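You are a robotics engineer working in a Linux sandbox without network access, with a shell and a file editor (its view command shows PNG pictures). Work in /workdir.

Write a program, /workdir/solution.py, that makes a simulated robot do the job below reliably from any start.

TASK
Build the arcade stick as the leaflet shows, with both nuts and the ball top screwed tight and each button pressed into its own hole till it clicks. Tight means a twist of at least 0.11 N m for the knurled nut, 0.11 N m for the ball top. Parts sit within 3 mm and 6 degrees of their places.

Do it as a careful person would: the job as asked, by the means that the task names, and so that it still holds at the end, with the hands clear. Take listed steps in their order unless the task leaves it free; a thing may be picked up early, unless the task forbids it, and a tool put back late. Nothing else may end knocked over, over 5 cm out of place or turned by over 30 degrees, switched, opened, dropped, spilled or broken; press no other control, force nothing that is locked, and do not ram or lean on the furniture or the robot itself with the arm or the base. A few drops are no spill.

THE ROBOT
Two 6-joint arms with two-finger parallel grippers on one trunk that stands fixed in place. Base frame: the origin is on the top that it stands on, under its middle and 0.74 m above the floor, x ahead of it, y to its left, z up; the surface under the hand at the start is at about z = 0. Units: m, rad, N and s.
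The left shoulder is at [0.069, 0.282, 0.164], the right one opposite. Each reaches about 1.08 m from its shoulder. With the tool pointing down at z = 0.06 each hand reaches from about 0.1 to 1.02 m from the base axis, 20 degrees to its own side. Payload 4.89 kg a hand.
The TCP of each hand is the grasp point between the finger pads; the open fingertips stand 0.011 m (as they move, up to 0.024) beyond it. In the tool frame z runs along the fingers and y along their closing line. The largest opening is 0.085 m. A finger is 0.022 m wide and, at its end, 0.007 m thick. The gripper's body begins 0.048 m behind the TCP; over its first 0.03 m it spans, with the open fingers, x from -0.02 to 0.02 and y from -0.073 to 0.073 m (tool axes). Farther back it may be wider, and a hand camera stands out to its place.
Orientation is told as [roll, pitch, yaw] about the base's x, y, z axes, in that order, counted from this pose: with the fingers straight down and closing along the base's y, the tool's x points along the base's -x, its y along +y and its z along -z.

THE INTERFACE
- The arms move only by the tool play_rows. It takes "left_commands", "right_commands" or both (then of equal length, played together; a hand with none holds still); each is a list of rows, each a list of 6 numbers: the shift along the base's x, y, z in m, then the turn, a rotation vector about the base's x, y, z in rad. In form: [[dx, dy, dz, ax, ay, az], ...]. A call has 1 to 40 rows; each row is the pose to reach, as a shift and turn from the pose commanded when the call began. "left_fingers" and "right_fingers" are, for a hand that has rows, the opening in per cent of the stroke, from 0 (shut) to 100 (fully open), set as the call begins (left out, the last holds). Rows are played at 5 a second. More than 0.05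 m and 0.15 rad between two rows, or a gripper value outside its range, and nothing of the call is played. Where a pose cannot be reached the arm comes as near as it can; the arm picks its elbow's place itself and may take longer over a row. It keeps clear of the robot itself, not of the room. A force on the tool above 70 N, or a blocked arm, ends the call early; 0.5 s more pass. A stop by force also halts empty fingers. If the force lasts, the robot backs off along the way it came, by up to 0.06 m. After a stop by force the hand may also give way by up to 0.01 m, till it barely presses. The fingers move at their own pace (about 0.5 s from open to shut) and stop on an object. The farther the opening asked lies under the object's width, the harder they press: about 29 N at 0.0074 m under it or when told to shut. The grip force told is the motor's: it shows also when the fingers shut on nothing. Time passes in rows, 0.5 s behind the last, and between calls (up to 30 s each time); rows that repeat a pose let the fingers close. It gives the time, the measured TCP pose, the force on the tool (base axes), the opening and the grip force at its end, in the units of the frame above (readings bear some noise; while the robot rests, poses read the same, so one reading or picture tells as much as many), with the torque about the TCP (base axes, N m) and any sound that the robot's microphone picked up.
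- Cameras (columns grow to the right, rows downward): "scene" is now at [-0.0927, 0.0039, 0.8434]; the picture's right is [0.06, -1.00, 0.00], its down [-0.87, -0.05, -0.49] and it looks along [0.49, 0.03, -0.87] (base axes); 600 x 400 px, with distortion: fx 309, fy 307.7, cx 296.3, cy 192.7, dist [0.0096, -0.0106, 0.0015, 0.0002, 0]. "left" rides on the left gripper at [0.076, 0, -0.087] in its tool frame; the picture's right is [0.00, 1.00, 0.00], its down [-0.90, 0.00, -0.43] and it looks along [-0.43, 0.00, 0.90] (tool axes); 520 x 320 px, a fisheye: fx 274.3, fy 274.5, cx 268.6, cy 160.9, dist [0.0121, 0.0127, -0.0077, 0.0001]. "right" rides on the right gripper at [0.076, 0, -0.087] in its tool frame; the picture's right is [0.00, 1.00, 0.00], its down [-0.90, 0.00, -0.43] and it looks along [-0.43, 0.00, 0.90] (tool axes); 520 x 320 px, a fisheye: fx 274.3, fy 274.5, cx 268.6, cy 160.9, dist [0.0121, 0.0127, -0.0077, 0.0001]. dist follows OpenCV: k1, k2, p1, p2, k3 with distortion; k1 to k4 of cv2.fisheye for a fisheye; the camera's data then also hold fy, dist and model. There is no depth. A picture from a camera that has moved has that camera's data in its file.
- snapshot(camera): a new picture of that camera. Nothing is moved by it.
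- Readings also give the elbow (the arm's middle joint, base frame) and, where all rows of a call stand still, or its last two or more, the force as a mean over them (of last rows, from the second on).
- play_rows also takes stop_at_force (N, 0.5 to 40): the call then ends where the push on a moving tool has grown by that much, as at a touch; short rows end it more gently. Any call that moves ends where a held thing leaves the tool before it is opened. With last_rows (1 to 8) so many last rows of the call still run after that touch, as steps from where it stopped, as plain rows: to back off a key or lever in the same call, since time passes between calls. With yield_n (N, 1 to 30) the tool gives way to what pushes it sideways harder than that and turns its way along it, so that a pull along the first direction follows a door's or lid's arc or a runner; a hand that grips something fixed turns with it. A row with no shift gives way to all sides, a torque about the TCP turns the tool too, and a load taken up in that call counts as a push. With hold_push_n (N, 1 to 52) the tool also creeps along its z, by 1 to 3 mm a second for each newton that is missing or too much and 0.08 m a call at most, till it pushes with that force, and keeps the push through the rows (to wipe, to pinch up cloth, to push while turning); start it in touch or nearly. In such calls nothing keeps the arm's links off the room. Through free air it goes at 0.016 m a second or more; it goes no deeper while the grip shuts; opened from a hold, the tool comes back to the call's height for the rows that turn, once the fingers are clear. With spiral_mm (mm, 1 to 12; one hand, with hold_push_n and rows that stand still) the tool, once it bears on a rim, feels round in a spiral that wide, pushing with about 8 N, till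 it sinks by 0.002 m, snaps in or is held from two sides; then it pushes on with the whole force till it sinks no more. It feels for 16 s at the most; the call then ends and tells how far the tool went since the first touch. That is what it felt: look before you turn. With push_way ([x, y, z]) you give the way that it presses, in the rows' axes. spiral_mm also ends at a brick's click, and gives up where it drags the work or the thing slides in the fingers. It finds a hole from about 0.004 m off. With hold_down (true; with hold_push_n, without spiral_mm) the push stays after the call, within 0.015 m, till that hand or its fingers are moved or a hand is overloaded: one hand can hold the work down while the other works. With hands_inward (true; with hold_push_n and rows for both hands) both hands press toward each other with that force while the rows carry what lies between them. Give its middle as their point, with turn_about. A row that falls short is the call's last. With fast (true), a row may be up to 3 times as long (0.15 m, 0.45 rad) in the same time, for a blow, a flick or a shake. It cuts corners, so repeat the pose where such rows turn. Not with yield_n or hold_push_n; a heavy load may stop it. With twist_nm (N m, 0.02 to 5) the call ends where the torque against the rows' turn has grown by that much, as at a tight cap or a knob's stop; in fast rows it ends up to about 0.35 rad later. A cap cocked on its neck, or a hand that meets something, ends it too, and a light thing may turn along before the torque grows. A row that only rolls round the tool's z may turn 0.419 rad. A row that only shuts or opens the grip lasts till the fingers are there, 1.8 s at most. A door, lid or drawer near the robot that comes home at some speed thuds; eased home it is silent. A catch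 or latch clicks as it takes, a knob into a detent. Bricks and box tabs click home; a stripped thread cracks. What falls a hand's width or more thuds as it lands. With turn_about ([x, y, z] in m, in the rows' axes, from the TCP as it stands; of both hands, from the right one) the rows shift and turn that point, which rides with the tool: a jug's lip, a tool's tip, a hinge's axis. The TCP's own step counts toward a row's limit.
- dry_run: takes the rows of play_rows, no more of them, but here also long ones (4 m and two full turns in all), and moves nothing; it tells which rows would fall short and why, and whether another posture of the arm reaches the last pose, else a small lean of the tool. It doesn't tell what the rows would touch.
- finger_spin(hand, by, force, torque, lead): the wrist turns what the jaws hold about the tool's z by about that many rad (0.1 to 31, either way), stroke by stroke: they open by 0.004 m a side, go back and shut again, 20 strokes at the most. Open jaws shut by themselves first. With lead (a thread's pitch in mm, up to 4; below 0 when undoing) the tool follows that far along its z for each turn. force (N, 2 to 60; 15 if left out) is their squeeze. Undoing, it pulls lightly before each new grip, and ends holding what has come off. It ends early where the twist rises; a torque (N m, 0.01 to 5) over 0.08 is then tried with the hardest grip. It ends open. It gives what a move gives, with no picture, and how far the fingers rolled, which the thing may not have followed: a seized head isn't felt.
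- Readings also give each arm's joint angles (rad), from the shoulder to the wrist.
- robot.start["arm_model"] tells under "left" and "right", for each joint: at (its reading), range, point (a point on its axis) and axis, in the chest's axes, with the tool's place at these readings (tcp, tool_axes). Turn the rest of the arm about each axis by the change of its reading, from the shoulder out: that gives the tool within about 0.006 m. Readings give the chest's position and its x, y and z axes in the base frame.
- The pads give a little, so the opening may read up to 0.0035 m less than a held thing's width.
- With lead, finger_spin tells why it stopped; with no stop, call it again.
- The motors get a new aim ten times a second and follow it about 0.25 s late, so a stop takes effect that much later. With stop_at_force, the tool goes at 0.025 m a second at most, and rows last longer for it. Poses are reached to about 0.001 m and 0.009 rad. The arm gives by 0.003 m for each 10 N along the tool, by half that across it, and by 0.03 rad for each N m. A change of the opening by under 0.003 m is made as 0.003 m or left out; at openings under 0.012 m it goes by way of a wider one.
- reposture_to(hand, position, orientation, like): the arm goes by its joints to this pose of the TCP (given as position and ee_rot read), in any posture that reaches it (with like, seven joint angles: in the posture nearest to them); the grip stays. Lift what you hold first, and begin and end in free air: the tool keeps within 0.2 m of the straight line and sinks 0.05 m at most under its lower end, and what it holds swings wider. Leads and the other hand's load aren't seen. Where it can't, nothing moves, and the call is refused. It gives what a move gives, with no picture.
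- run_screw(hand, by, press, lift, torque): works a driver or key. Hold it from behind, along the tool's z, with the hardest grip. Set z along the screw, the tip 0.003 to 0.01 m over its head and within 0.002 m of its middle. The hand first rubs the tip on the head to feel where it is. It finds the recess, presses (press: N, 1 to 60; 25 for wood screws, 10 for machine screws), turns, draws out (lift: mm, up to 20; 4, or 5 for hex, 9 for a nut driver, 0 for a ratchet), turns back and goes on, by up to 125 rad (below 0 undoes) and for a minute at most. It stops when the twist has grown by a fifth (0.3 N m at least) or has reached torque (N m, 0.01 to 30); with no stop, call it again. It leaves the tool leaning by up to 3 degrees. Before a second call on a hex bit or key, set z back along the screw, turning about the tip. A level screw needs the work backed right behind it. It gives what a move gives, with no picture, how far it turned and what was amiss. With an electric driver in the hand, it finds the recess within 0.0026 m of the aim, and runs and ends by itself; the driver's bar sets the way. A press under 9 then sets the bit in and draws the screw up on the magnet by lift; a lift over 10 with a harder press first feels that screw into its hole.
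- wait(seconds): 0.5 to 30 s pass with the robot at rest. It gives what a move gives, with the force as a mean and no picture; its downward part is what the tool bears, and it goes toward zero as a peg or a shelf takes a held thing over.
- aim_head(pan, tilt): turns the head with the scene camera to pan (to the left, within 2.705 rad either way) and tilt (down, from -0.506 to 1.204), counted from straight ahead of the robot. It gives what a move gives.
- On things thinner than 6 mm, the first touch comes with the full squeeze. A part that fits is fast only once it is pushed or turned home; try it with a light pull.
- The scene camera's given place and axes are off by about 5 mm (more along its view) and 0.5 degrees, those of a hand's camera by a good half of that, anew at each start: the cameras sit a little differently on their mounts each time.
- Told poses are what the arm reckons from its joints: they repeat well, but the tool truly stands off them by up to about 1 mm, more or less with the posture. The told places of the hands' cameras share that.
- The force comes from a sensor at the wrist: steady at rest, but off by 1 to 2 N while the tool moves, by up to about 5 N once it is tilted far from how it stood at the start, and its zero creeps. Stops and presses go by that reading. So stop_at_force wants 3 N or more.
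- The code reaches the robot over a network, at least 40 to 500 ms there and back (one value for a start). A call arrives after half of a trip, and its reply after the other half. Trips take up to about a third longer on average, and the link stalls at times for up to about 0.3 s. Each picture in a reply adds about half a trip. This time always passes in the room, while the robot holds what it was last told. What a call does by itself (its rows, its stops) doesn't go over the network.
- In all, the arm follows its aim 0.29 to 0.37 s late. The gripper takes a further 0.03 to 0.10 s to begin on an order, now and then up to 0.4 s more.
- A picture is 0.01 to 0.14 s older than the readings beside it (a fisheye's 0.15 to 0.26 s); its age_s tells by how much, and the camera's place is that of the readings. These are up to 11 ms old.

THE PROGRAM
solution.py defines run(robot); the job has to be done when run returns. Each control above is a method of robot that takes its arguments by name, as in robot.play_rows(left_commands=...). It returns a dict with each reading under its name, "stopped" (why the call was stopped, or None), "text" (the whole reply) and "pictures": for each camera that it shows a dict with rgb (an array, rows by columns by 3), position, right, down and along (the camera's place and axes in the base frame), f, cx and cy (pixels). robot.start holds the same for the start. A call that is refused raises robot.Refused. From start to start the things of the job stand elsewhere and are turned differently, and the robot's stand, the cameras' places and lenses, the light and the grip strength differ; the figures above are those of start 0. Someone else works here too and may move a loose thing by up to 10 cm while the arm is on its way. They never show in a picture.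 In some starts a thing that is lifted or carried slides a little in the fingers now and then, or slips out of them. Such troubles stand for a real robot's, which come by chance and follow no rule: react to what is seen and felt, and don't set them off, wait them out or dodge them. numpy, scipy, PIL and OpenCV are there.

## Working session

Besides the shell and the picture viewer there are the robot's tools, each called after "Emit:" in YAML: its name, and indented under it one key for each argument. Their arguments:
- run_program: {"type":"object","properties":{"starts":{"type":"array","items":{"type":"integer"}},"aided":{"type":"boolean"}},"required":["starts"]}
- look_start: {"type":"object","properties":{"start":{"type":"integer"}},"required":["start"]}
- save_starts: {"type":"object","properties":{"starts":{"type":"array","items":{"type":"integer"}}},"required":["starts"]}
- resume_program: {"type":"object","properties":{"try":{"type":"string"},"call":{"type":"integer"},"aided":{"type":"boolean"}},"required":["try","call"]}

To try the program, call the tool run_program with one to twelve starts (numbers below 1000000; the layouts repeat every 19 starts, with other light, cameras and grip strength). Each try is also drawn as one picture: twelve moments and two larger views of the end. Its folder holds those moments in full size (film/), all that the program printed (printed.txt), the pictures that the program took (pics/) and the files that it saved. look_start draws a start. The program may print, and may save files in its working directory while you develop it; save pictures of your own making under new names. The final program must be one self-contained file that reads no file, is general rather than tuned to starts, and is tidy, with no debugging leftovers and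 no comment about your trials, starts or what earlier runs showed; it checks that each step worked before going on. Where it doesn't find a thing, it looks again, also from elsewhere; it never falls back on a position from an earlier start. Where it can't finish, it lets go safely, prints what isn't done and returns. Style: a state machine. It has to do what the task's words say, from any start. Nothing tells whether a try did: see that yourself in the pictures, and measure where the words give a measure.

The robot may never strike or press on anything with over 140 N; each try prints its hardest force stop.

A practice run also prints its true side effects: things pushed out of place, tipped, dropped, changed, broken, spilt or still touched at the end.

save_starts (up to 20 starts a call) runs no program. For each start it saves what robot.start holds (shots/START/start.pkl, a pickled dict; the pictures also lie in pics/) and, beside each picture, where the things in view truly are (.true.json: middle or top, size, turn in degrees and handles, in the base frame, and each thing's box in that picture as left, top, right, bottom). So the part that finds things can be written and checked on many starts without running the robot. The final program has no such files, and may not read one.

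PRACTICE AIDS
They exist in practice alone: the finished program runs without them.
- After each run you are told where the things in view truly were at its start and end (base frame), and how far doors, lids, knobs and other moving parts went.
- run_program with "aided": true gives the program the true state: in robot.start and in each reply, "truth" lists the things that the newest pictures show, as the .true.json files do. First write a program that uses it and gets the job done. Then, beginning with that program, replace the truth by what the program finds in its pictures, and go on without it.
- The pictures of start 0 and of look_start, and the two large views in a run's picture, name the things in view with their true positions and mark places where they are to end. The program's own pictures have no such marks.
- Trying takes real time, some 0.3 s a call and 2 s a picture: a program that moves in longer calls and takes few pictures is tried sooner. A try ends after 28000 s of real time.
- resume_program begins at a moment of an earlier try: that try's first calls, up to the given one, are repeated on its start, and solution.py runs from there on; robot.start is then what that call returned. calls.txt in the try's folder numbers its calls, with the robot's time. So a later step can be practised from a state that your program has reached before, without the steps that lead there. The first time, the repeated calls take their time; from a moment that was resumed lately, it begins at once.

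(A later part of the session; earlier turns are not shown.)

```bash
cd /workdir; ls -R runs/002_start0 | head -120; head -40 runs/002_start0/printed.txt; head -20 runs/002_start0/calls.txt
```

```text
runs/002_start0:
calls.txt
film
film.png
l_0.pkl
l_1.pkl
l_2.pkl
l_3.pkl
l_4.pkl
l_5.pkl
leaf_0.pkl
leaf_1.pkl
leaf_2.pkl
leaf_3.pkl
leaf_4.pkl
leaf_5.pkl
leaf_6.pkl
leaf_7.pkl
leaf_all.pkl
pics
printed.txt
r_0.pkl
r_1.pkl
r_2.pkl
r_3.pkl
r_4.pkl
solution.py

runs/002_start0/film:
00_0s.png
01_6s.png
02_12s.png
03_12s.png
04_18s.png
05_24s.png
06_30s.png
07_36s.png
08_41s.png
09_41s.png
10_47s.png
11_49s.png

runs/002_start0/pics:
000_left.json
000_left.png
000_right.json
000_right.png
000_scene.json
000_scene.png
005_right.json
005_right.png
007_right.json
007_right.png
009_right.json
009_right.png
012_right.json
012_right.png
014_right.json
014_right.png
016_right.json
016_right.png
019_right.json
019_right.png
021_right.json
021_right.png
023_right.json
023_right.png
027_right.json
027_right.png
029_right.json
029_right.png
032_right.json
032_right.png
034_right.json
034_right.png
036_right.json
036_right.png
040_left.json
040_left.png
042_left.json
042_left.png
045_left.json
045_left.png
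047_left.json
047_left.png
049_left.json
049_left.png
052_left.json
052_left.png
['stopped', 'text', 'time', 'left_position', 'left_ee_rot', 'left_contact_force', 'left_ft_torque', 'left_width', 'left_grip_force', 'left_joint angles', 'left_elbow', 'right_position', 'right_ee_rot', 'right_contact_force', 'right_ft_torque', 'right_width', 'right_grip_force', 'right_joint angles', 'right_elbow', 'chest position', 'chest axes', 'head pan, tilt', 'truth', 'pictures', 'arm_model']
time: 5.7
left_position: [0.4, 0.3999, 0.2996]
left_ee_rot: [0.0, 0.0, 0.0]
left_contact_force: [0.6, -0.2, -0.1]
left_mean force: [0.47, -0.29, 0.07]
left_ft_torque: [0.05, 0.09, -0.01]
left_width: 0.0851
left_grip_force: 0.0
left_joint angles: [-0.346, -0.435, 0.0, 2.025, 1.592, 1.571, -0.346]
left_elbow: [-0.1063, 0.3528, 0.5499]
right_position: [0.4699, 0.0002, 0.2326]
right_ee_rot: [0.0, -0.662, -0.002]
right_contact_force: [-0.9, 0.2, 0.1]
right_mean force: [-0.36, 0.73, 0.47]
right_ft_torque: [-0.04, -0.12, 0.02]
right_width: 0.0851
right_grip_force: 0.0
right_joint angles: [0.74, 0.14, 0.0, 2.0, 2.66, 1.997, 0.627]
right_elbow: [0.099, -0.3749, 0.5848]
right joints allow a turn about the tool's z of: [2.443, -3.665]
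chest position: [-0.0001, 0.0, 0.1641]
chest axes: [[1.0, 0.0, 0.0], [0.0, 1.0, 0.0], [0.0, 0.0, 1.0]]
head pan, tilt: [0.058, 1.063]
dict_keys(['stopped', 'text', 'time', 'left_position', 'left_ee_rot', 'left_contact_force', 'left_mean force', 'left_ft_torque', 'left_width', 'left_grip_force', 'left_joint angles', 'left_elbow', 'right_position', 'right_ee_rot', 'right_contact_force', 'right_mean force', 'right_ft_torque', 'right_width', 'right_grip_force', 'right_joint angles', 'right_elbow', "right joints allow a turn about the tool's z of", 'chest position', 'chest axes', 'head pan, tilt', 'truth', 'pictures'])
 right t 8.0 p [0.6129, 0.1302, 0.2827] r [0.0, -0.66, -0.002] F [-1.1, 0.2, 0.1] T [-0.05, -0.13, 0.0] w 0.0851 g 0.1 stop None
 right t 10.1 p [0.6126, -0.0, 0.2833] r [0.002, -0.662, -0.002] F [-0.5, 1.2, -0.2] T [-0.17, -0.08, -0.1] w 0.0851 g 0.0 stop None
 right t 12.2 p [0.6134, -0.1297, 0.2831] r [0.002, -0.662, -0.002] F [-1.3, 1.4, 0.4] T [-0.18, -0.12, -0.1] w 0.0851 g 0.0 stop None
 right t 13.8 p [0.5769, -0.1301, 0.212] r [0.0, -0.662, -0.002] F [0.1, 1.5, 0.6] T [-0.19, 0.04, -0.1] w 0.0851 g 0.0 stop None
 right t 15.9 p [0.5776, -0.0, 0.2119] r [0.0, -0.662, -0.002] F [-0.7, 0.5, 0.1] T [-0.07, -0.1, -0.01] w 0.0851 g 0.0 stop None
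 right t 18.0 p [0.5765, 0.1299, 0.2118] r [0.0, -0.66, -0.002] F [-0.6, 0.0, -0.2] T [-0.02, -0.1, 0.02] w 0.0851 g 0.0 stop None
 right t 19.9 p [0.541, 0.0995, 0.1412] r [0.002, -0.662, -0.002] F [-0.4, 1.1, 0.9] T [-0.15, 0.02, -0.07] w 0.0851 g 0.0 stop None
 right t 22.1 p [0.5408, -0.1, 0.1412] r [0.002, -0.662, -0.002] F [-0.6, 1.0, 0.0] T [-0.13, -0.06, -0.08] w 0.0851 g 0.1 stop None
 right t 26.1 p [0.3801, 0.0003, 0.1396] r [-0.004, 0.002, 0.003] F [-0.4, -0.3, 0.5] T [0.04, -0.07, -0.01] w 0.0851 g 0.0 stop None
 right t 27.8 p [0.3802, 0.0604, 0.1099] r [-0.004, 0.002, 0.003] F [-0.2, -0.6, 0.1] T [0.06, -0.04, -0.01] w 0.0851 g 0.0 stop None
 right t 29.7 p [0.38, -0.0599, 0.1094] r [-0.004, 0.002, 0.003] F [0.0, 0.1, 0.3] T [0.0, 0.01, -0.02] w 0.0851 g 0.1 stop None
 right t 31.8 p [0.3301, -0.2, 0.1096] r [-0.004, 0.002, 0.003] F [-0.5, -0.5, 0.4] T [0.09, -0.05, -0.01] w 0.0851 g 0.0 stop None
 right t 33.4 p [0.3599, -0.1851, 0.0598] r [-0.004, 0.002, 0.003] F [-0.5, -0.3, 0.3] T [0.04, -0.06, -0.02] w 0.0851 g 0.0 stop None
 left t 37.8 p [0.4296, 0.2138, 0.1599] r [0.0, 0.0, 0.0] F [-0.2, 0.5, 0.1] T [-0.09, 0.01, 0.0] w 0.0851 g 0.1 stop None
 left t 39.5 p [0.4298, 0.2138, 0.1097] r [0.0, 0.0, 0.0] F [0.0, 0.3, -0.2] T [-0.02, 0.0, -0.01] w 0.0851 g 0.0 stop None
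1 1.7 s play_rows
2 3.4 s play_rows
3 5.7 s play_rows
4 5.8 s snapshot
5 8.0 s play_rows
6 8.1 s snapshot
7 10.1 s play_rows
8 10.2 s snapshot
9 12.2 s play_rows
10 12.2 s snapshot
11 13.8 s play_rows
12 13.9 s snapshot
13 15.9 s play_rows
14 16.0 s snapshot
15 18.0 s play_rows
16 18.1 s snapshot
17 19.9 s play_rows
18 19.9 s snapshot
19 22.1 s play_rows
20 22.2 s snapshot
```

View /workdir/runs/002_start0/film.png

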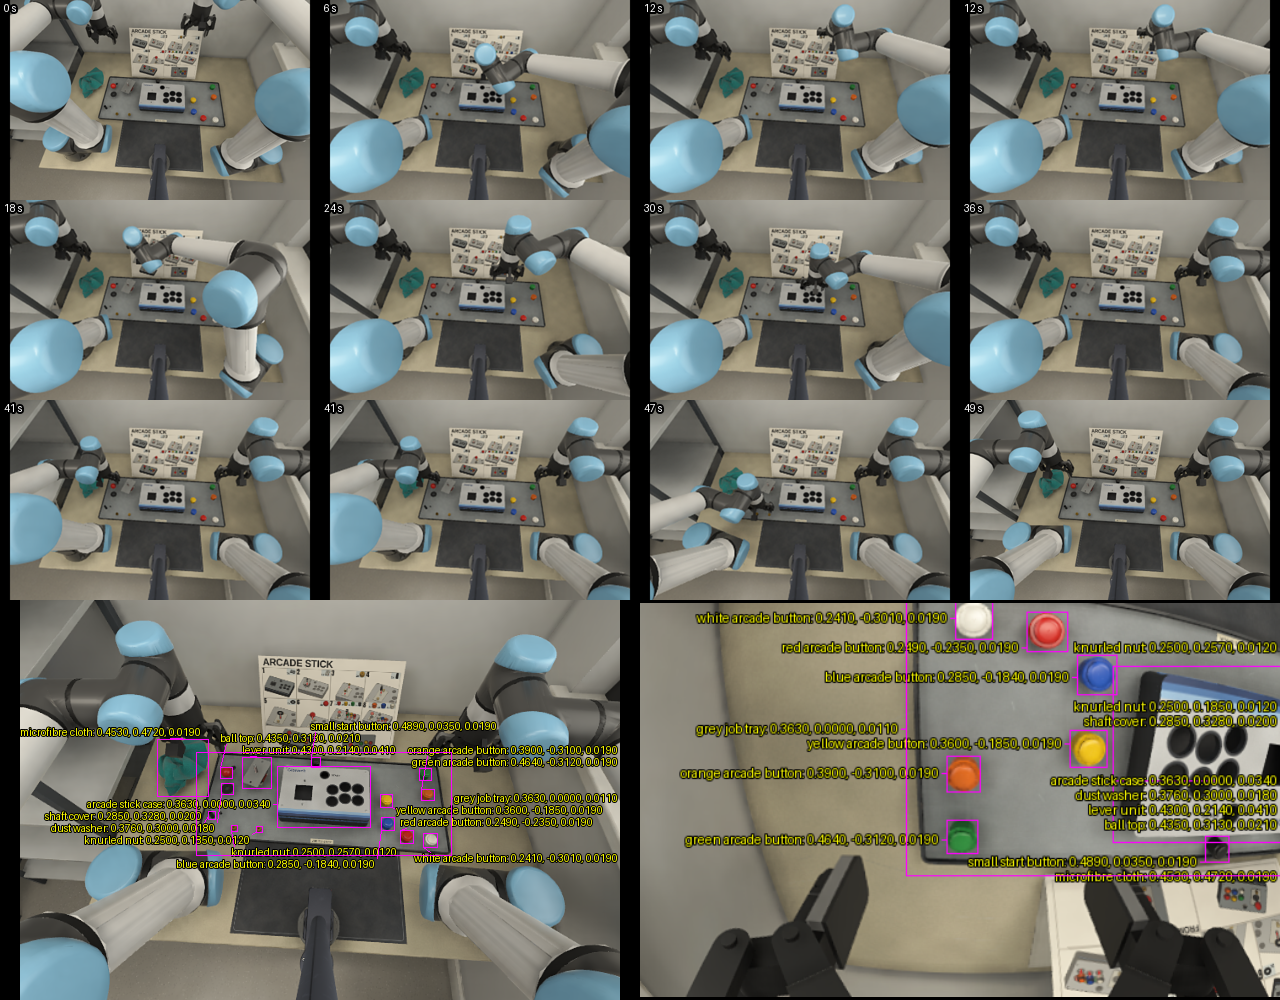

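```bash
cd /workdir; cat > dev/vis.py <<'EOF'
import numpy as np, cv2, pickle, json
from PIL import Image
def project(p, P):
    P=np.asarray(P,float); d=P-np.array(p['position'])
    x=d@np.array(p['right']); y=d@np.array(p['down']); z=d@np.array(p['along'])
    k=p['dist']
    if p['model']=='fisheye':
        r=np.hypot(x,y); th=np.arctan2(r,z); t2=th*th
        td=th*(1+t2*(k[0]+t2*(k[1]+t2*(k[2]+t2*k[3]))))
        s=td/np.maximum(r,1e-12); a=x*s; b=y*s
    else:
        a=x/z;b=y/z;r2=a*a+b*b; f=1+r2*(k[0]+r2*(k[1]+r2*k[4]))
        a,b=a*f+2*k[2]*a*b+k[3]*(r2+2*a*a), b*f+k[2]*(r2+2*b*b)+2*k[3]*a*b
    return np.stack([p['f']*a+p['cx'],p['fy']*b+p['cy']],-1)
def load(path):
    p=json.load(open(path+'.json')); p['rgb']=np.array(Image.open(path+'.png').convert('RGB')); return p
def warp(p,o,u,v,W,H,s):
    j,i=np.meshgrid(np.arange(W)-W/2,np.arange(H)-H/2)
    P=np.array(o)+j[...,None]*s*np.array(u)+i[...,None]*s*np.array(v)
    uv=project(p,P).astype(np.float32)
    return cv2.remap(p['rgb'],uv[...,0],uv[...,1],cv2.INTER_CUBIC)
def mont(ims,cols,path,scale=1):
    ims=[cv2.resize(i,None,fx=scale,fy=scale,interpolation=cv2.INTER_CUBIC) if scale!=1 else i for i in ims]
    h=max(i.shape[0] for i in ims); w=max(i.shape[1] for i in ims)
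    rows=(len(ims)+cols-1)//cols
    M=np.zeros((rows*h,cols*w,3),np.uint8)
    for k,i in enumerate(ims):
        if i.ndim==2: i=np.dstack([i]*3)
        M[(k//cols)*h:(k//cols)*h+i.shape[0],(k%cols)*w:(k%cols)*w+i.shape[1]]=i
    Image.fromarray(M).save(path)
EOF
python3 -c "
import sys; sys.path.insert(0,'dev')
from vis import *
L=lambda n: pickle.load(open('runs/002_start0/'+n+'.pkl','rb'))
mont([L('leaf_all')['rgb'][::-1,::-1].copy()],1,'a.png',3)
mont([L('leaf_%d'%i)['rgb'][::-1,::-1].copy() for i in (0,2,5,3)],2,'b.png',1.9)
"
```

```text
(no output)
```

View /workdir/a.png

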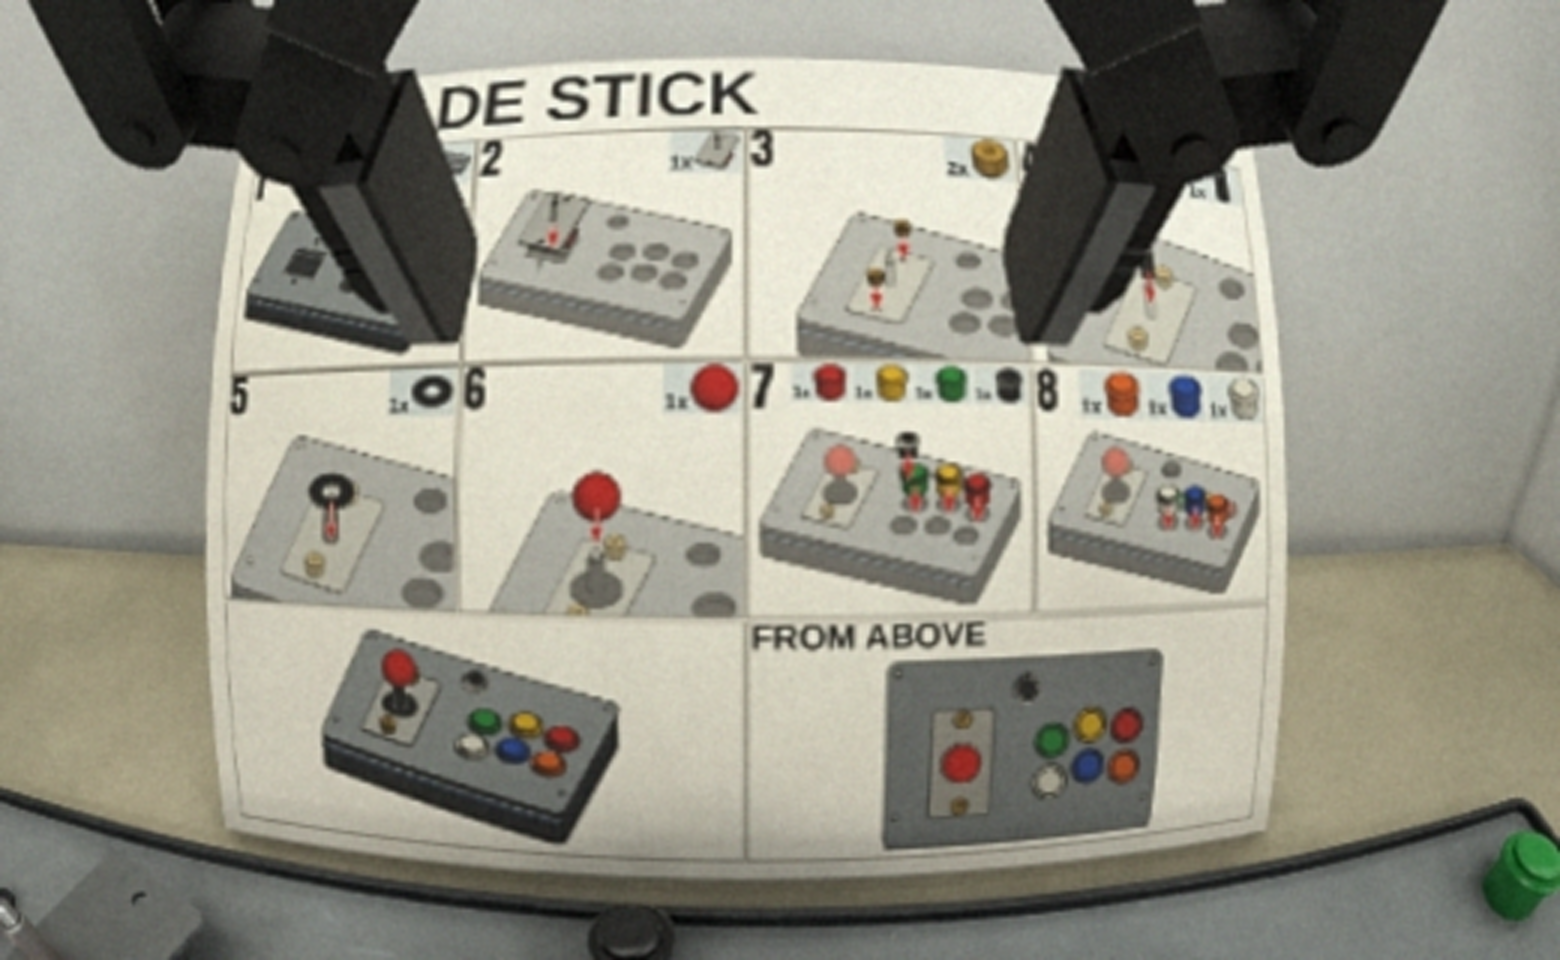

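View /workdir/b.png

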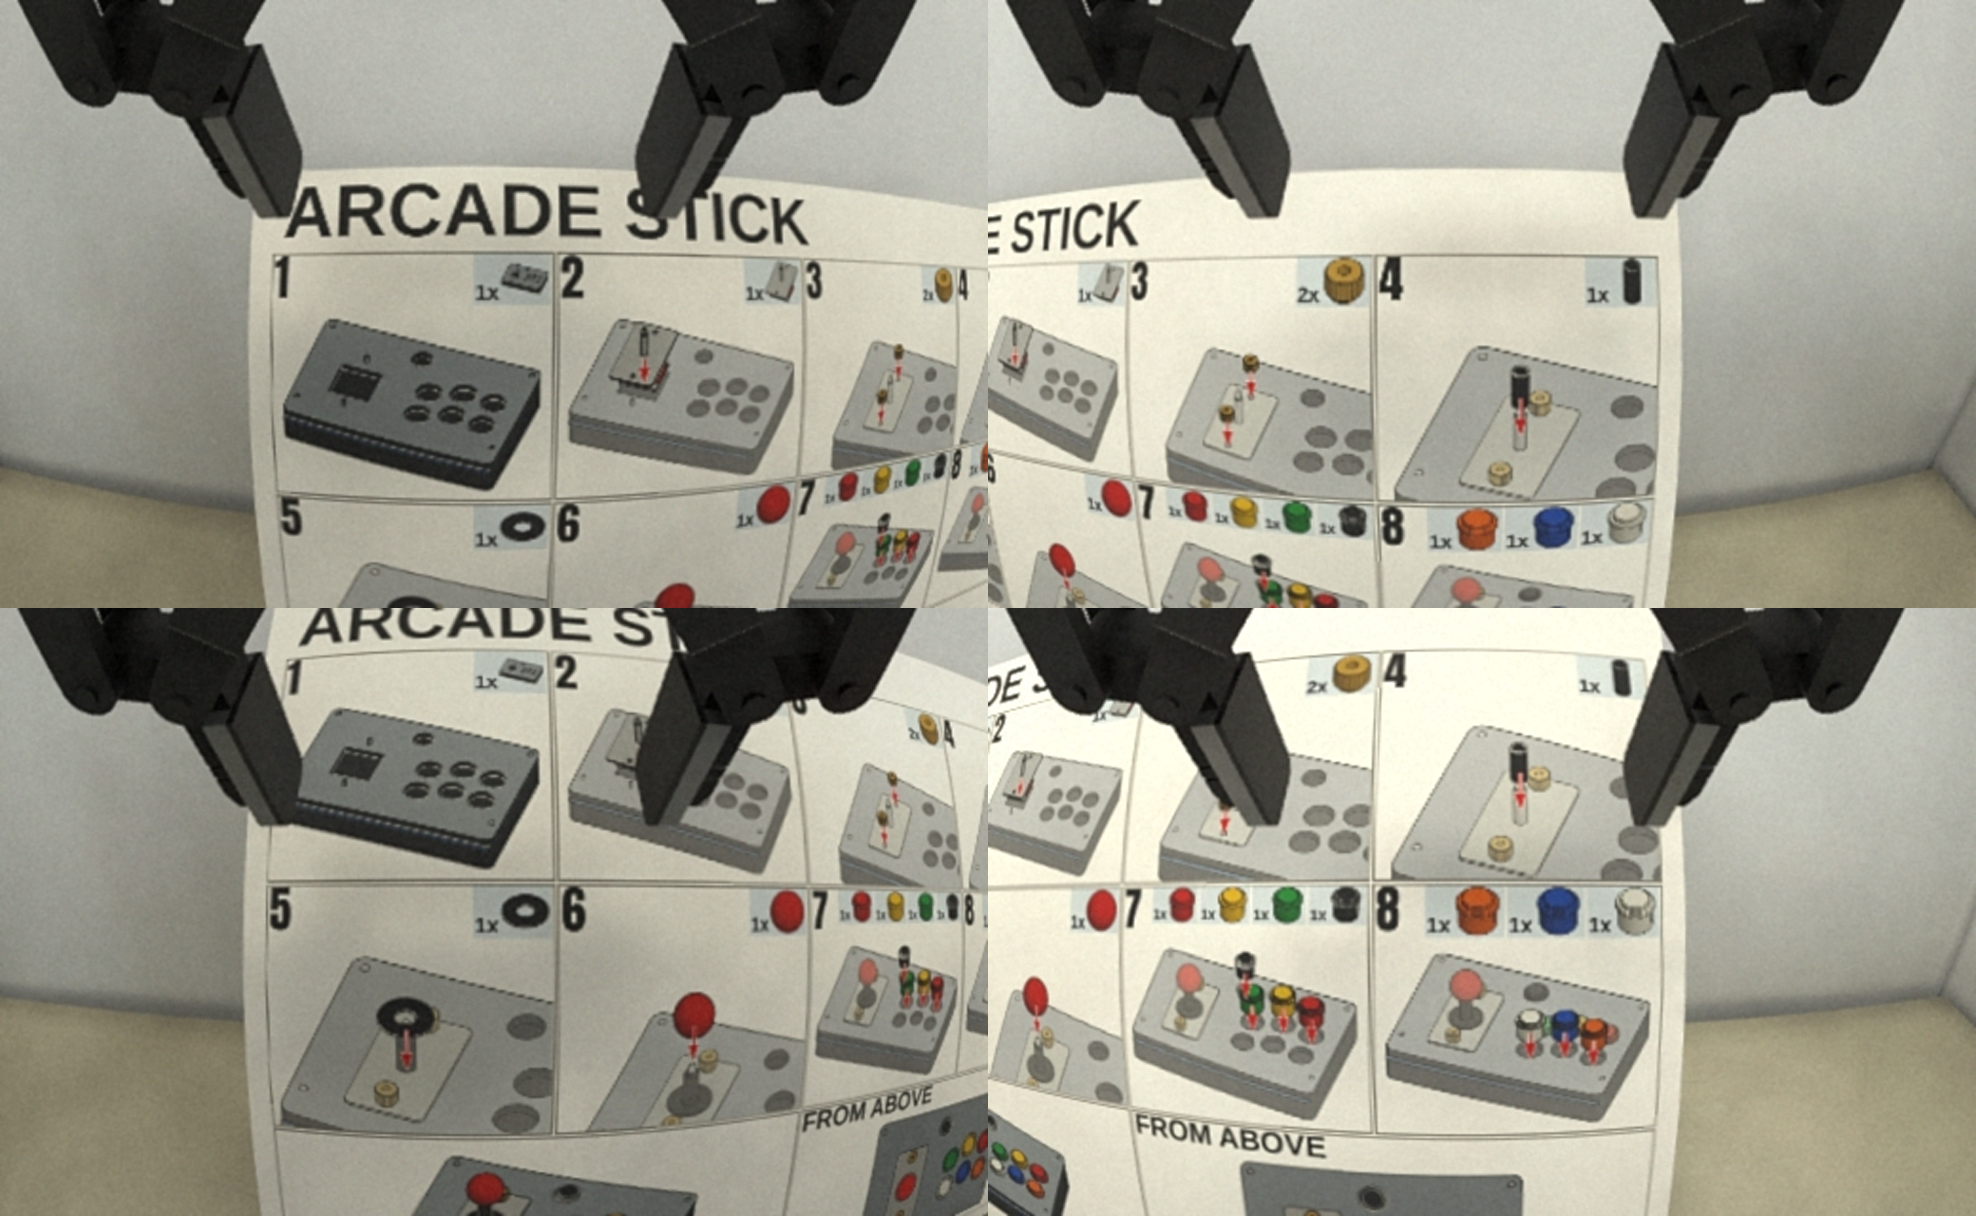

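```bash
cd /workdir; python3 -c "
import sys; sys.path.insert(0,'dev')
from vis import *
L=lambda n: pickle.load(open('runs/002_start0/'+n+'.pkl','rb'))
mont([L('r_%d'%i)['rgb'] for i in (0,1,2,4)],2,'a.png',1.9)
mont([L('l_%d'%i)['rgb'] for i in range(6)],2,'b.png',1.9)
ims=[]
for s in range(19):
    t=[t for t in json.load(open(f'shots/{s}/pics/000_scene.true.json'))['things'] if 'leaflet' in t['name']][0]
    c=np.array(t['centre'])+[-0.028,0,0]
    p=load(f'shots/{s}/pics/000_scene')
    ims.append(warp(p,c,[0,-1,0],[-0.45,0,-0.89],450,330,0.001))
mont(ims,5,'c.png',0.9)
"
```

```text
(no output)
```

View /workdir/a.png

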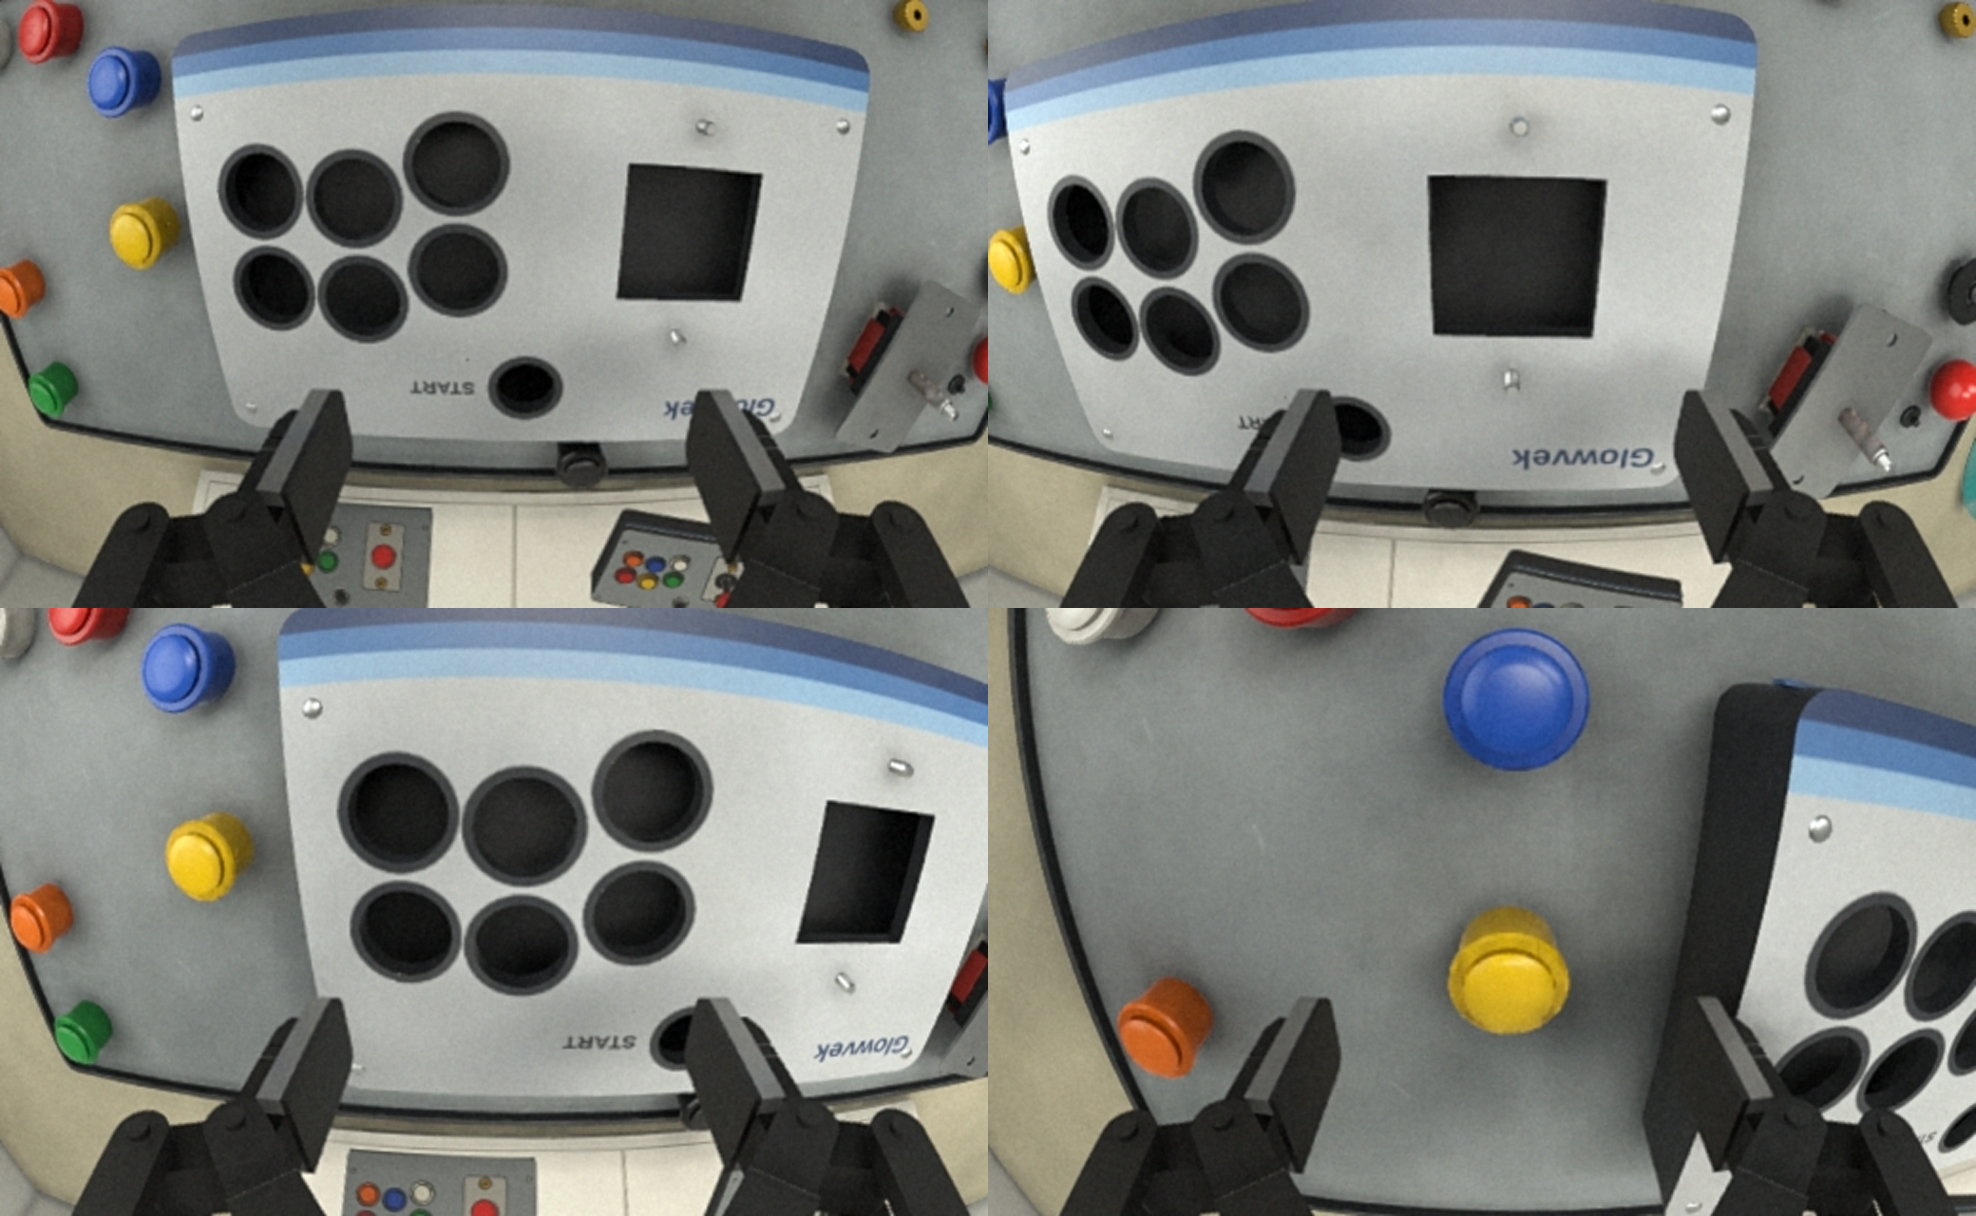

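View /workdir/b.png

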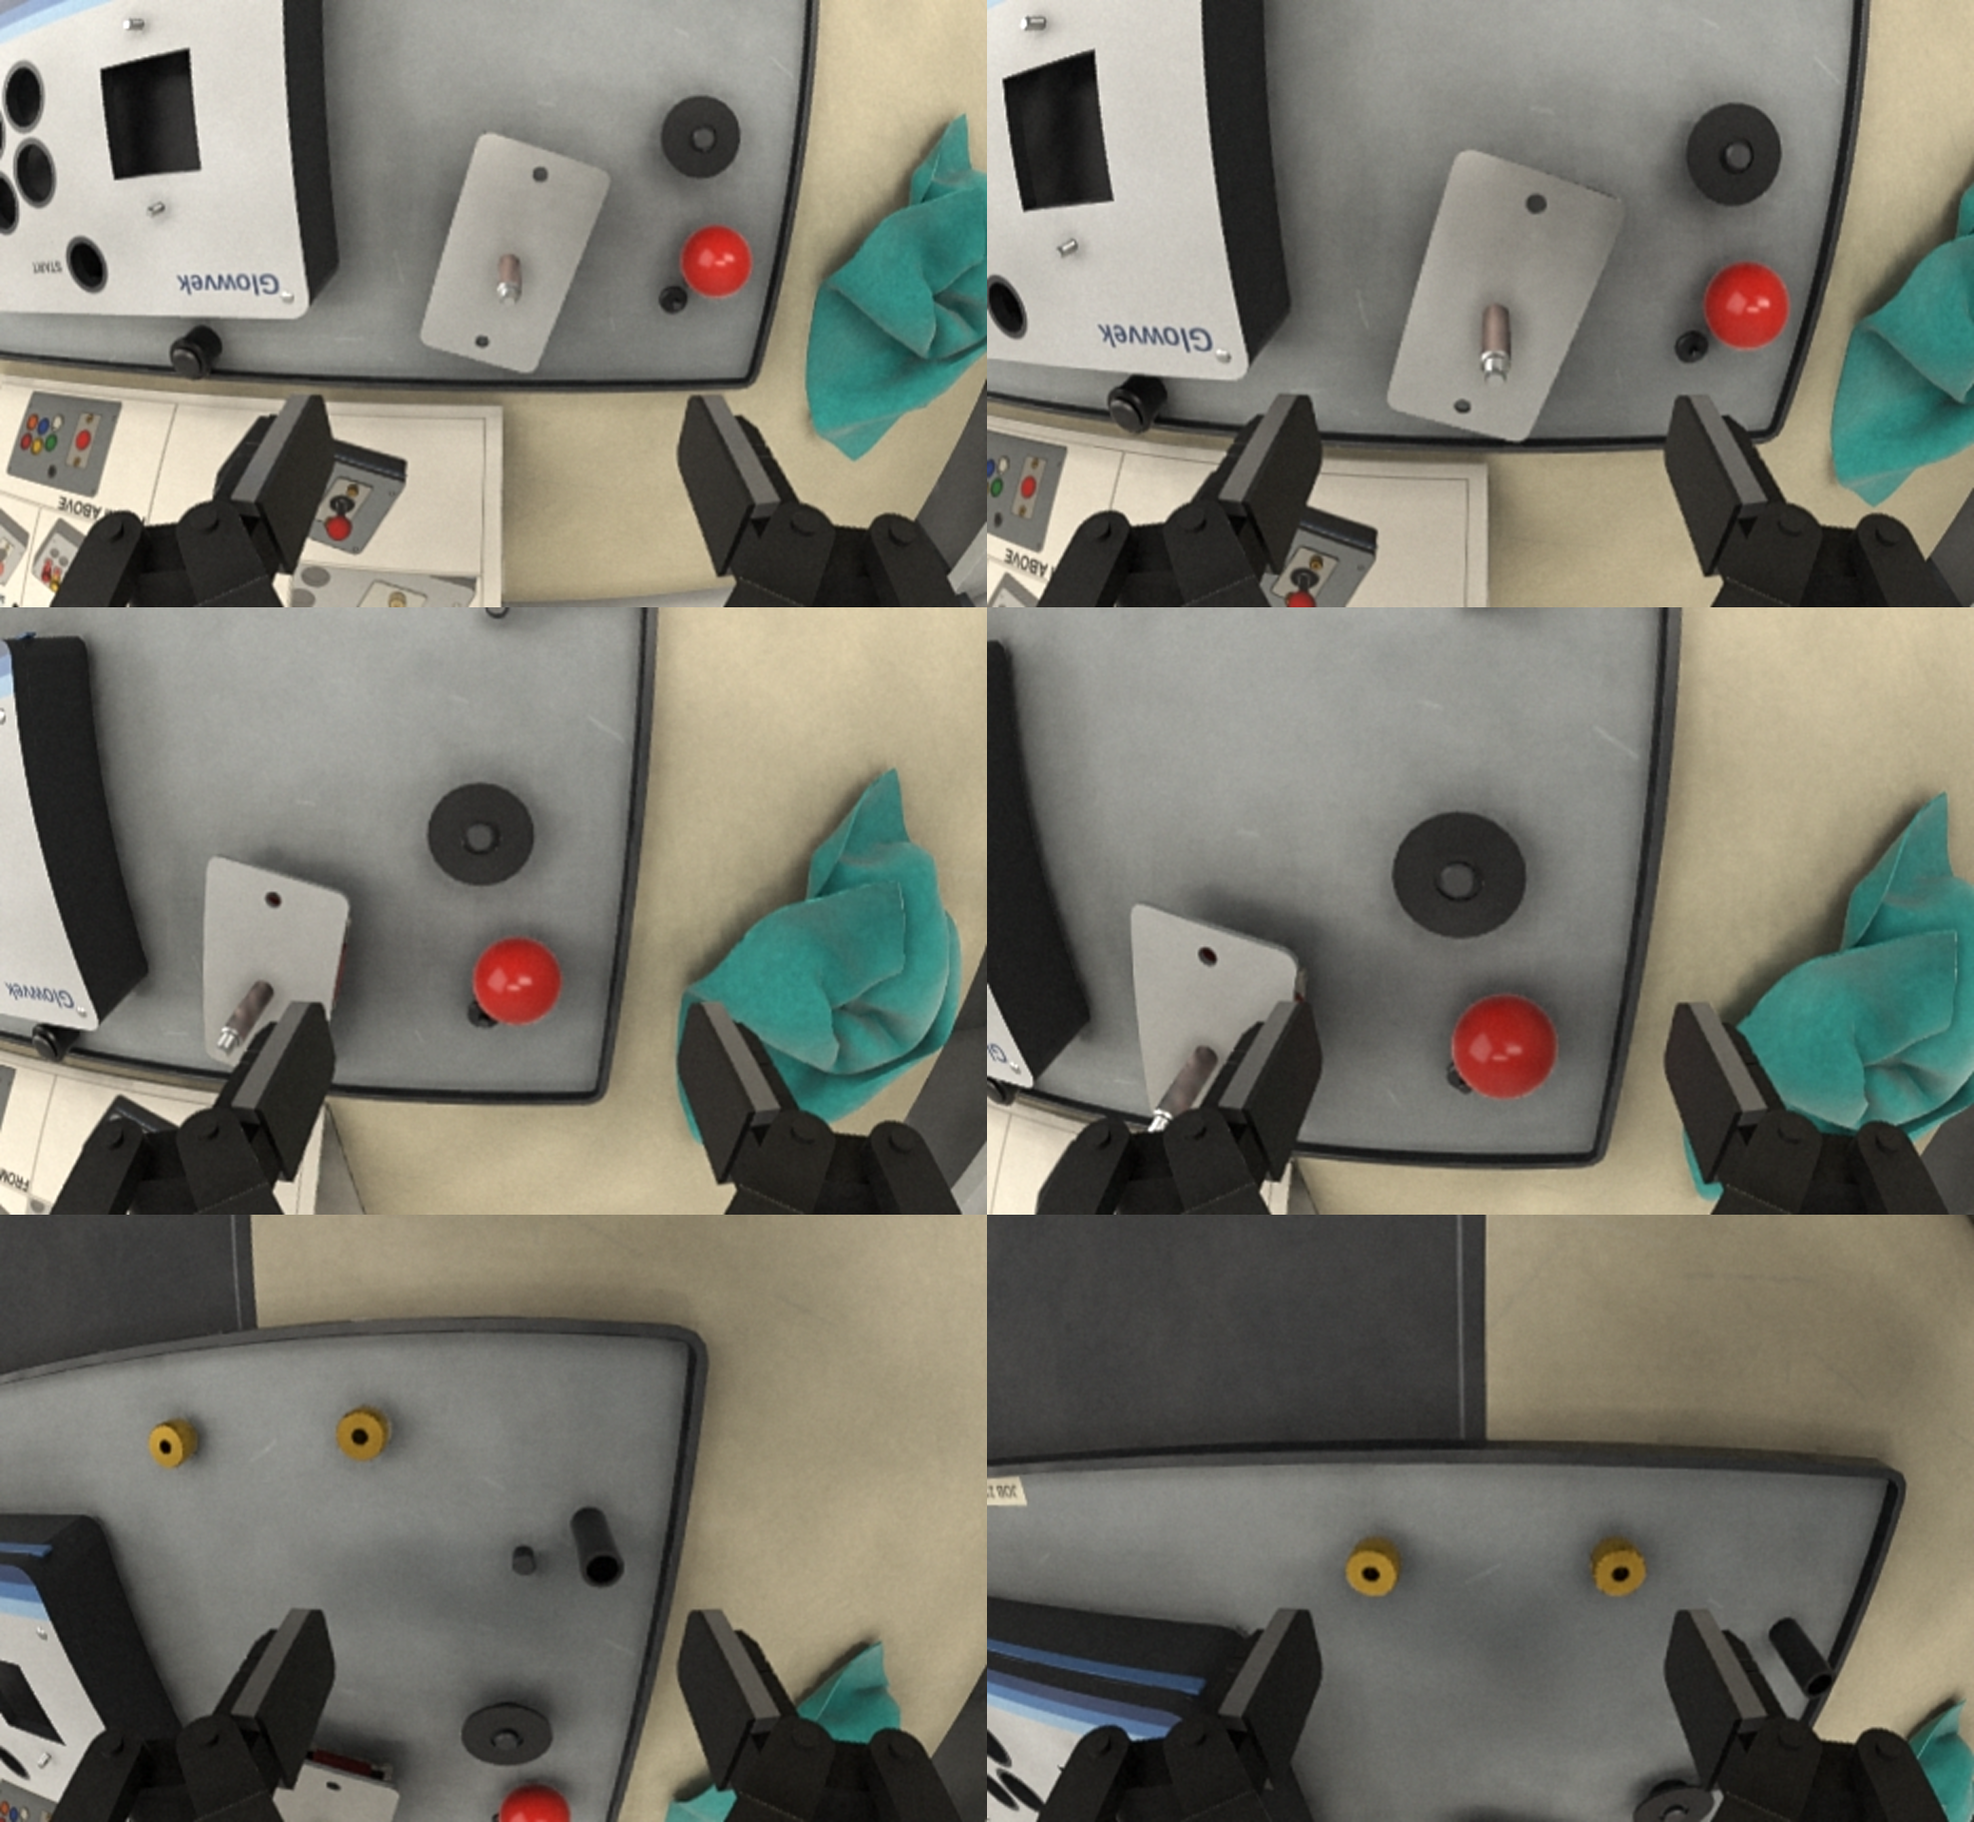

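View /workdir/c.png

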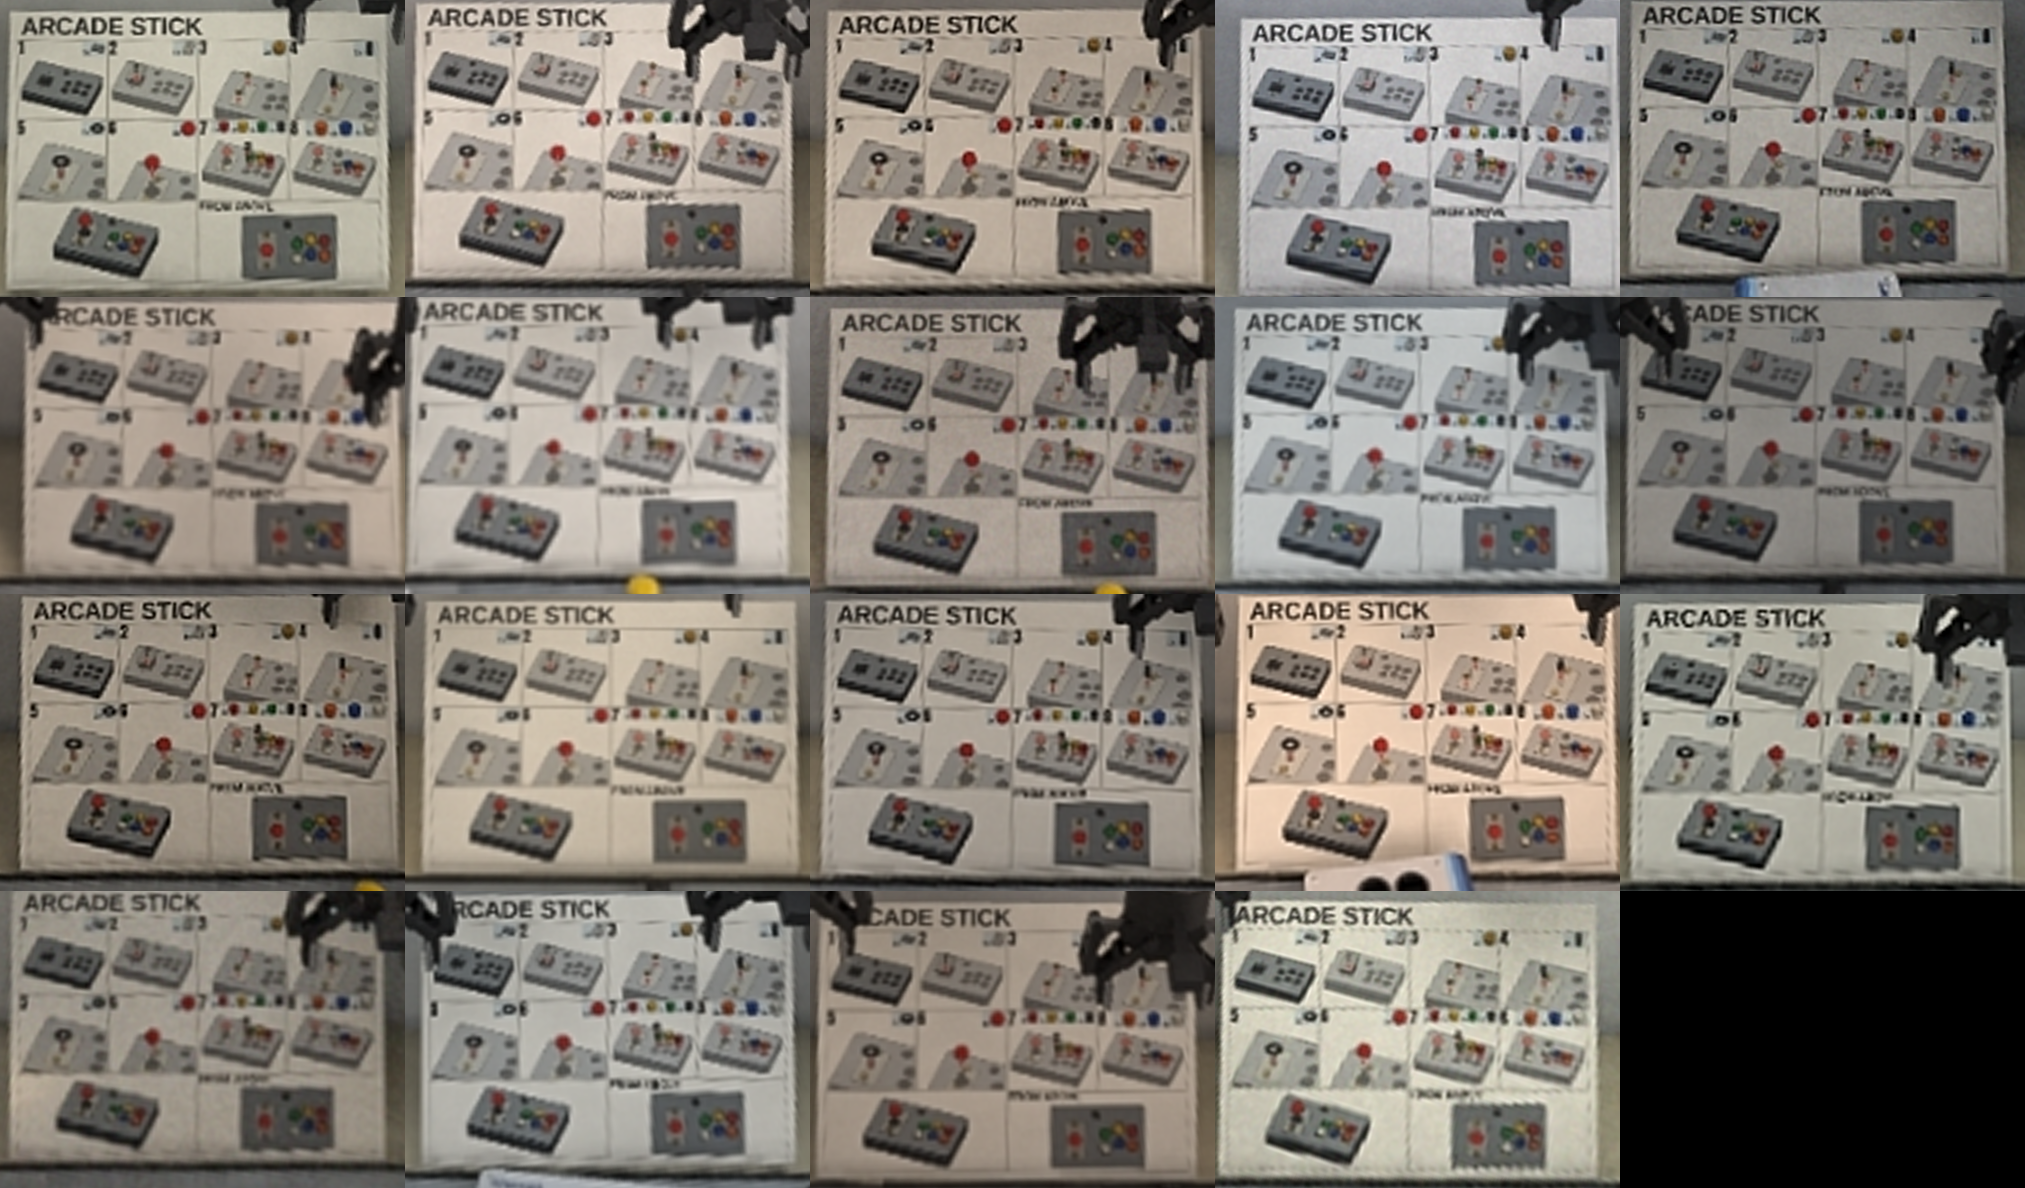

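Emit:
look_start:
  start: 11

```text
time: 0.0
left_position: [0.5025, 0.2496, 0.3426]
left_ee_rot: [0.0, 0.002, 0.0]
left_contact_force: [0.5, 0.4, 0.3]
left_ft_torque: [-0.05, 0.08, -0.01]
left_width: 0.0851
left_grip_force: 0.1
left_joint angles: [0.08, -0.087, 0.0, 1.665, 1.576, 1.571, 0.08]
left_elbow: [0.023, 0.4158, 0.5869]
right_position: [0.5371, -0.1621, 0.369]
right_ee_rot: [0.0, 0.002, 0.0]
right_contact_force: [0.0, 0.1, 0.2]
right_ft_torque: [-0.01, -0.01, 0.0]
right_width: 0.0851
right_grip_force: 0.0
right_joint angles: [0.246, 0.082, 0.0, 1.429, 1.508, 1.571, 0.246]
right_elbow: [0.0919, -0.4051, 0.5881]
chest position: [-0.0001, 0.0, 0.1641]
chest axes: [[1.0, 0.0, 0.0], [0.0, 1.0, 0.0], [0.0, 0.0, 1.0]]
head pan, tilt: [-0.009, 1.119]
pictures: runs/003_start11/pics/000_scene.png, runs/003_start11/pics/000_right.png, runs/003_start11/pics/000_left.png
```

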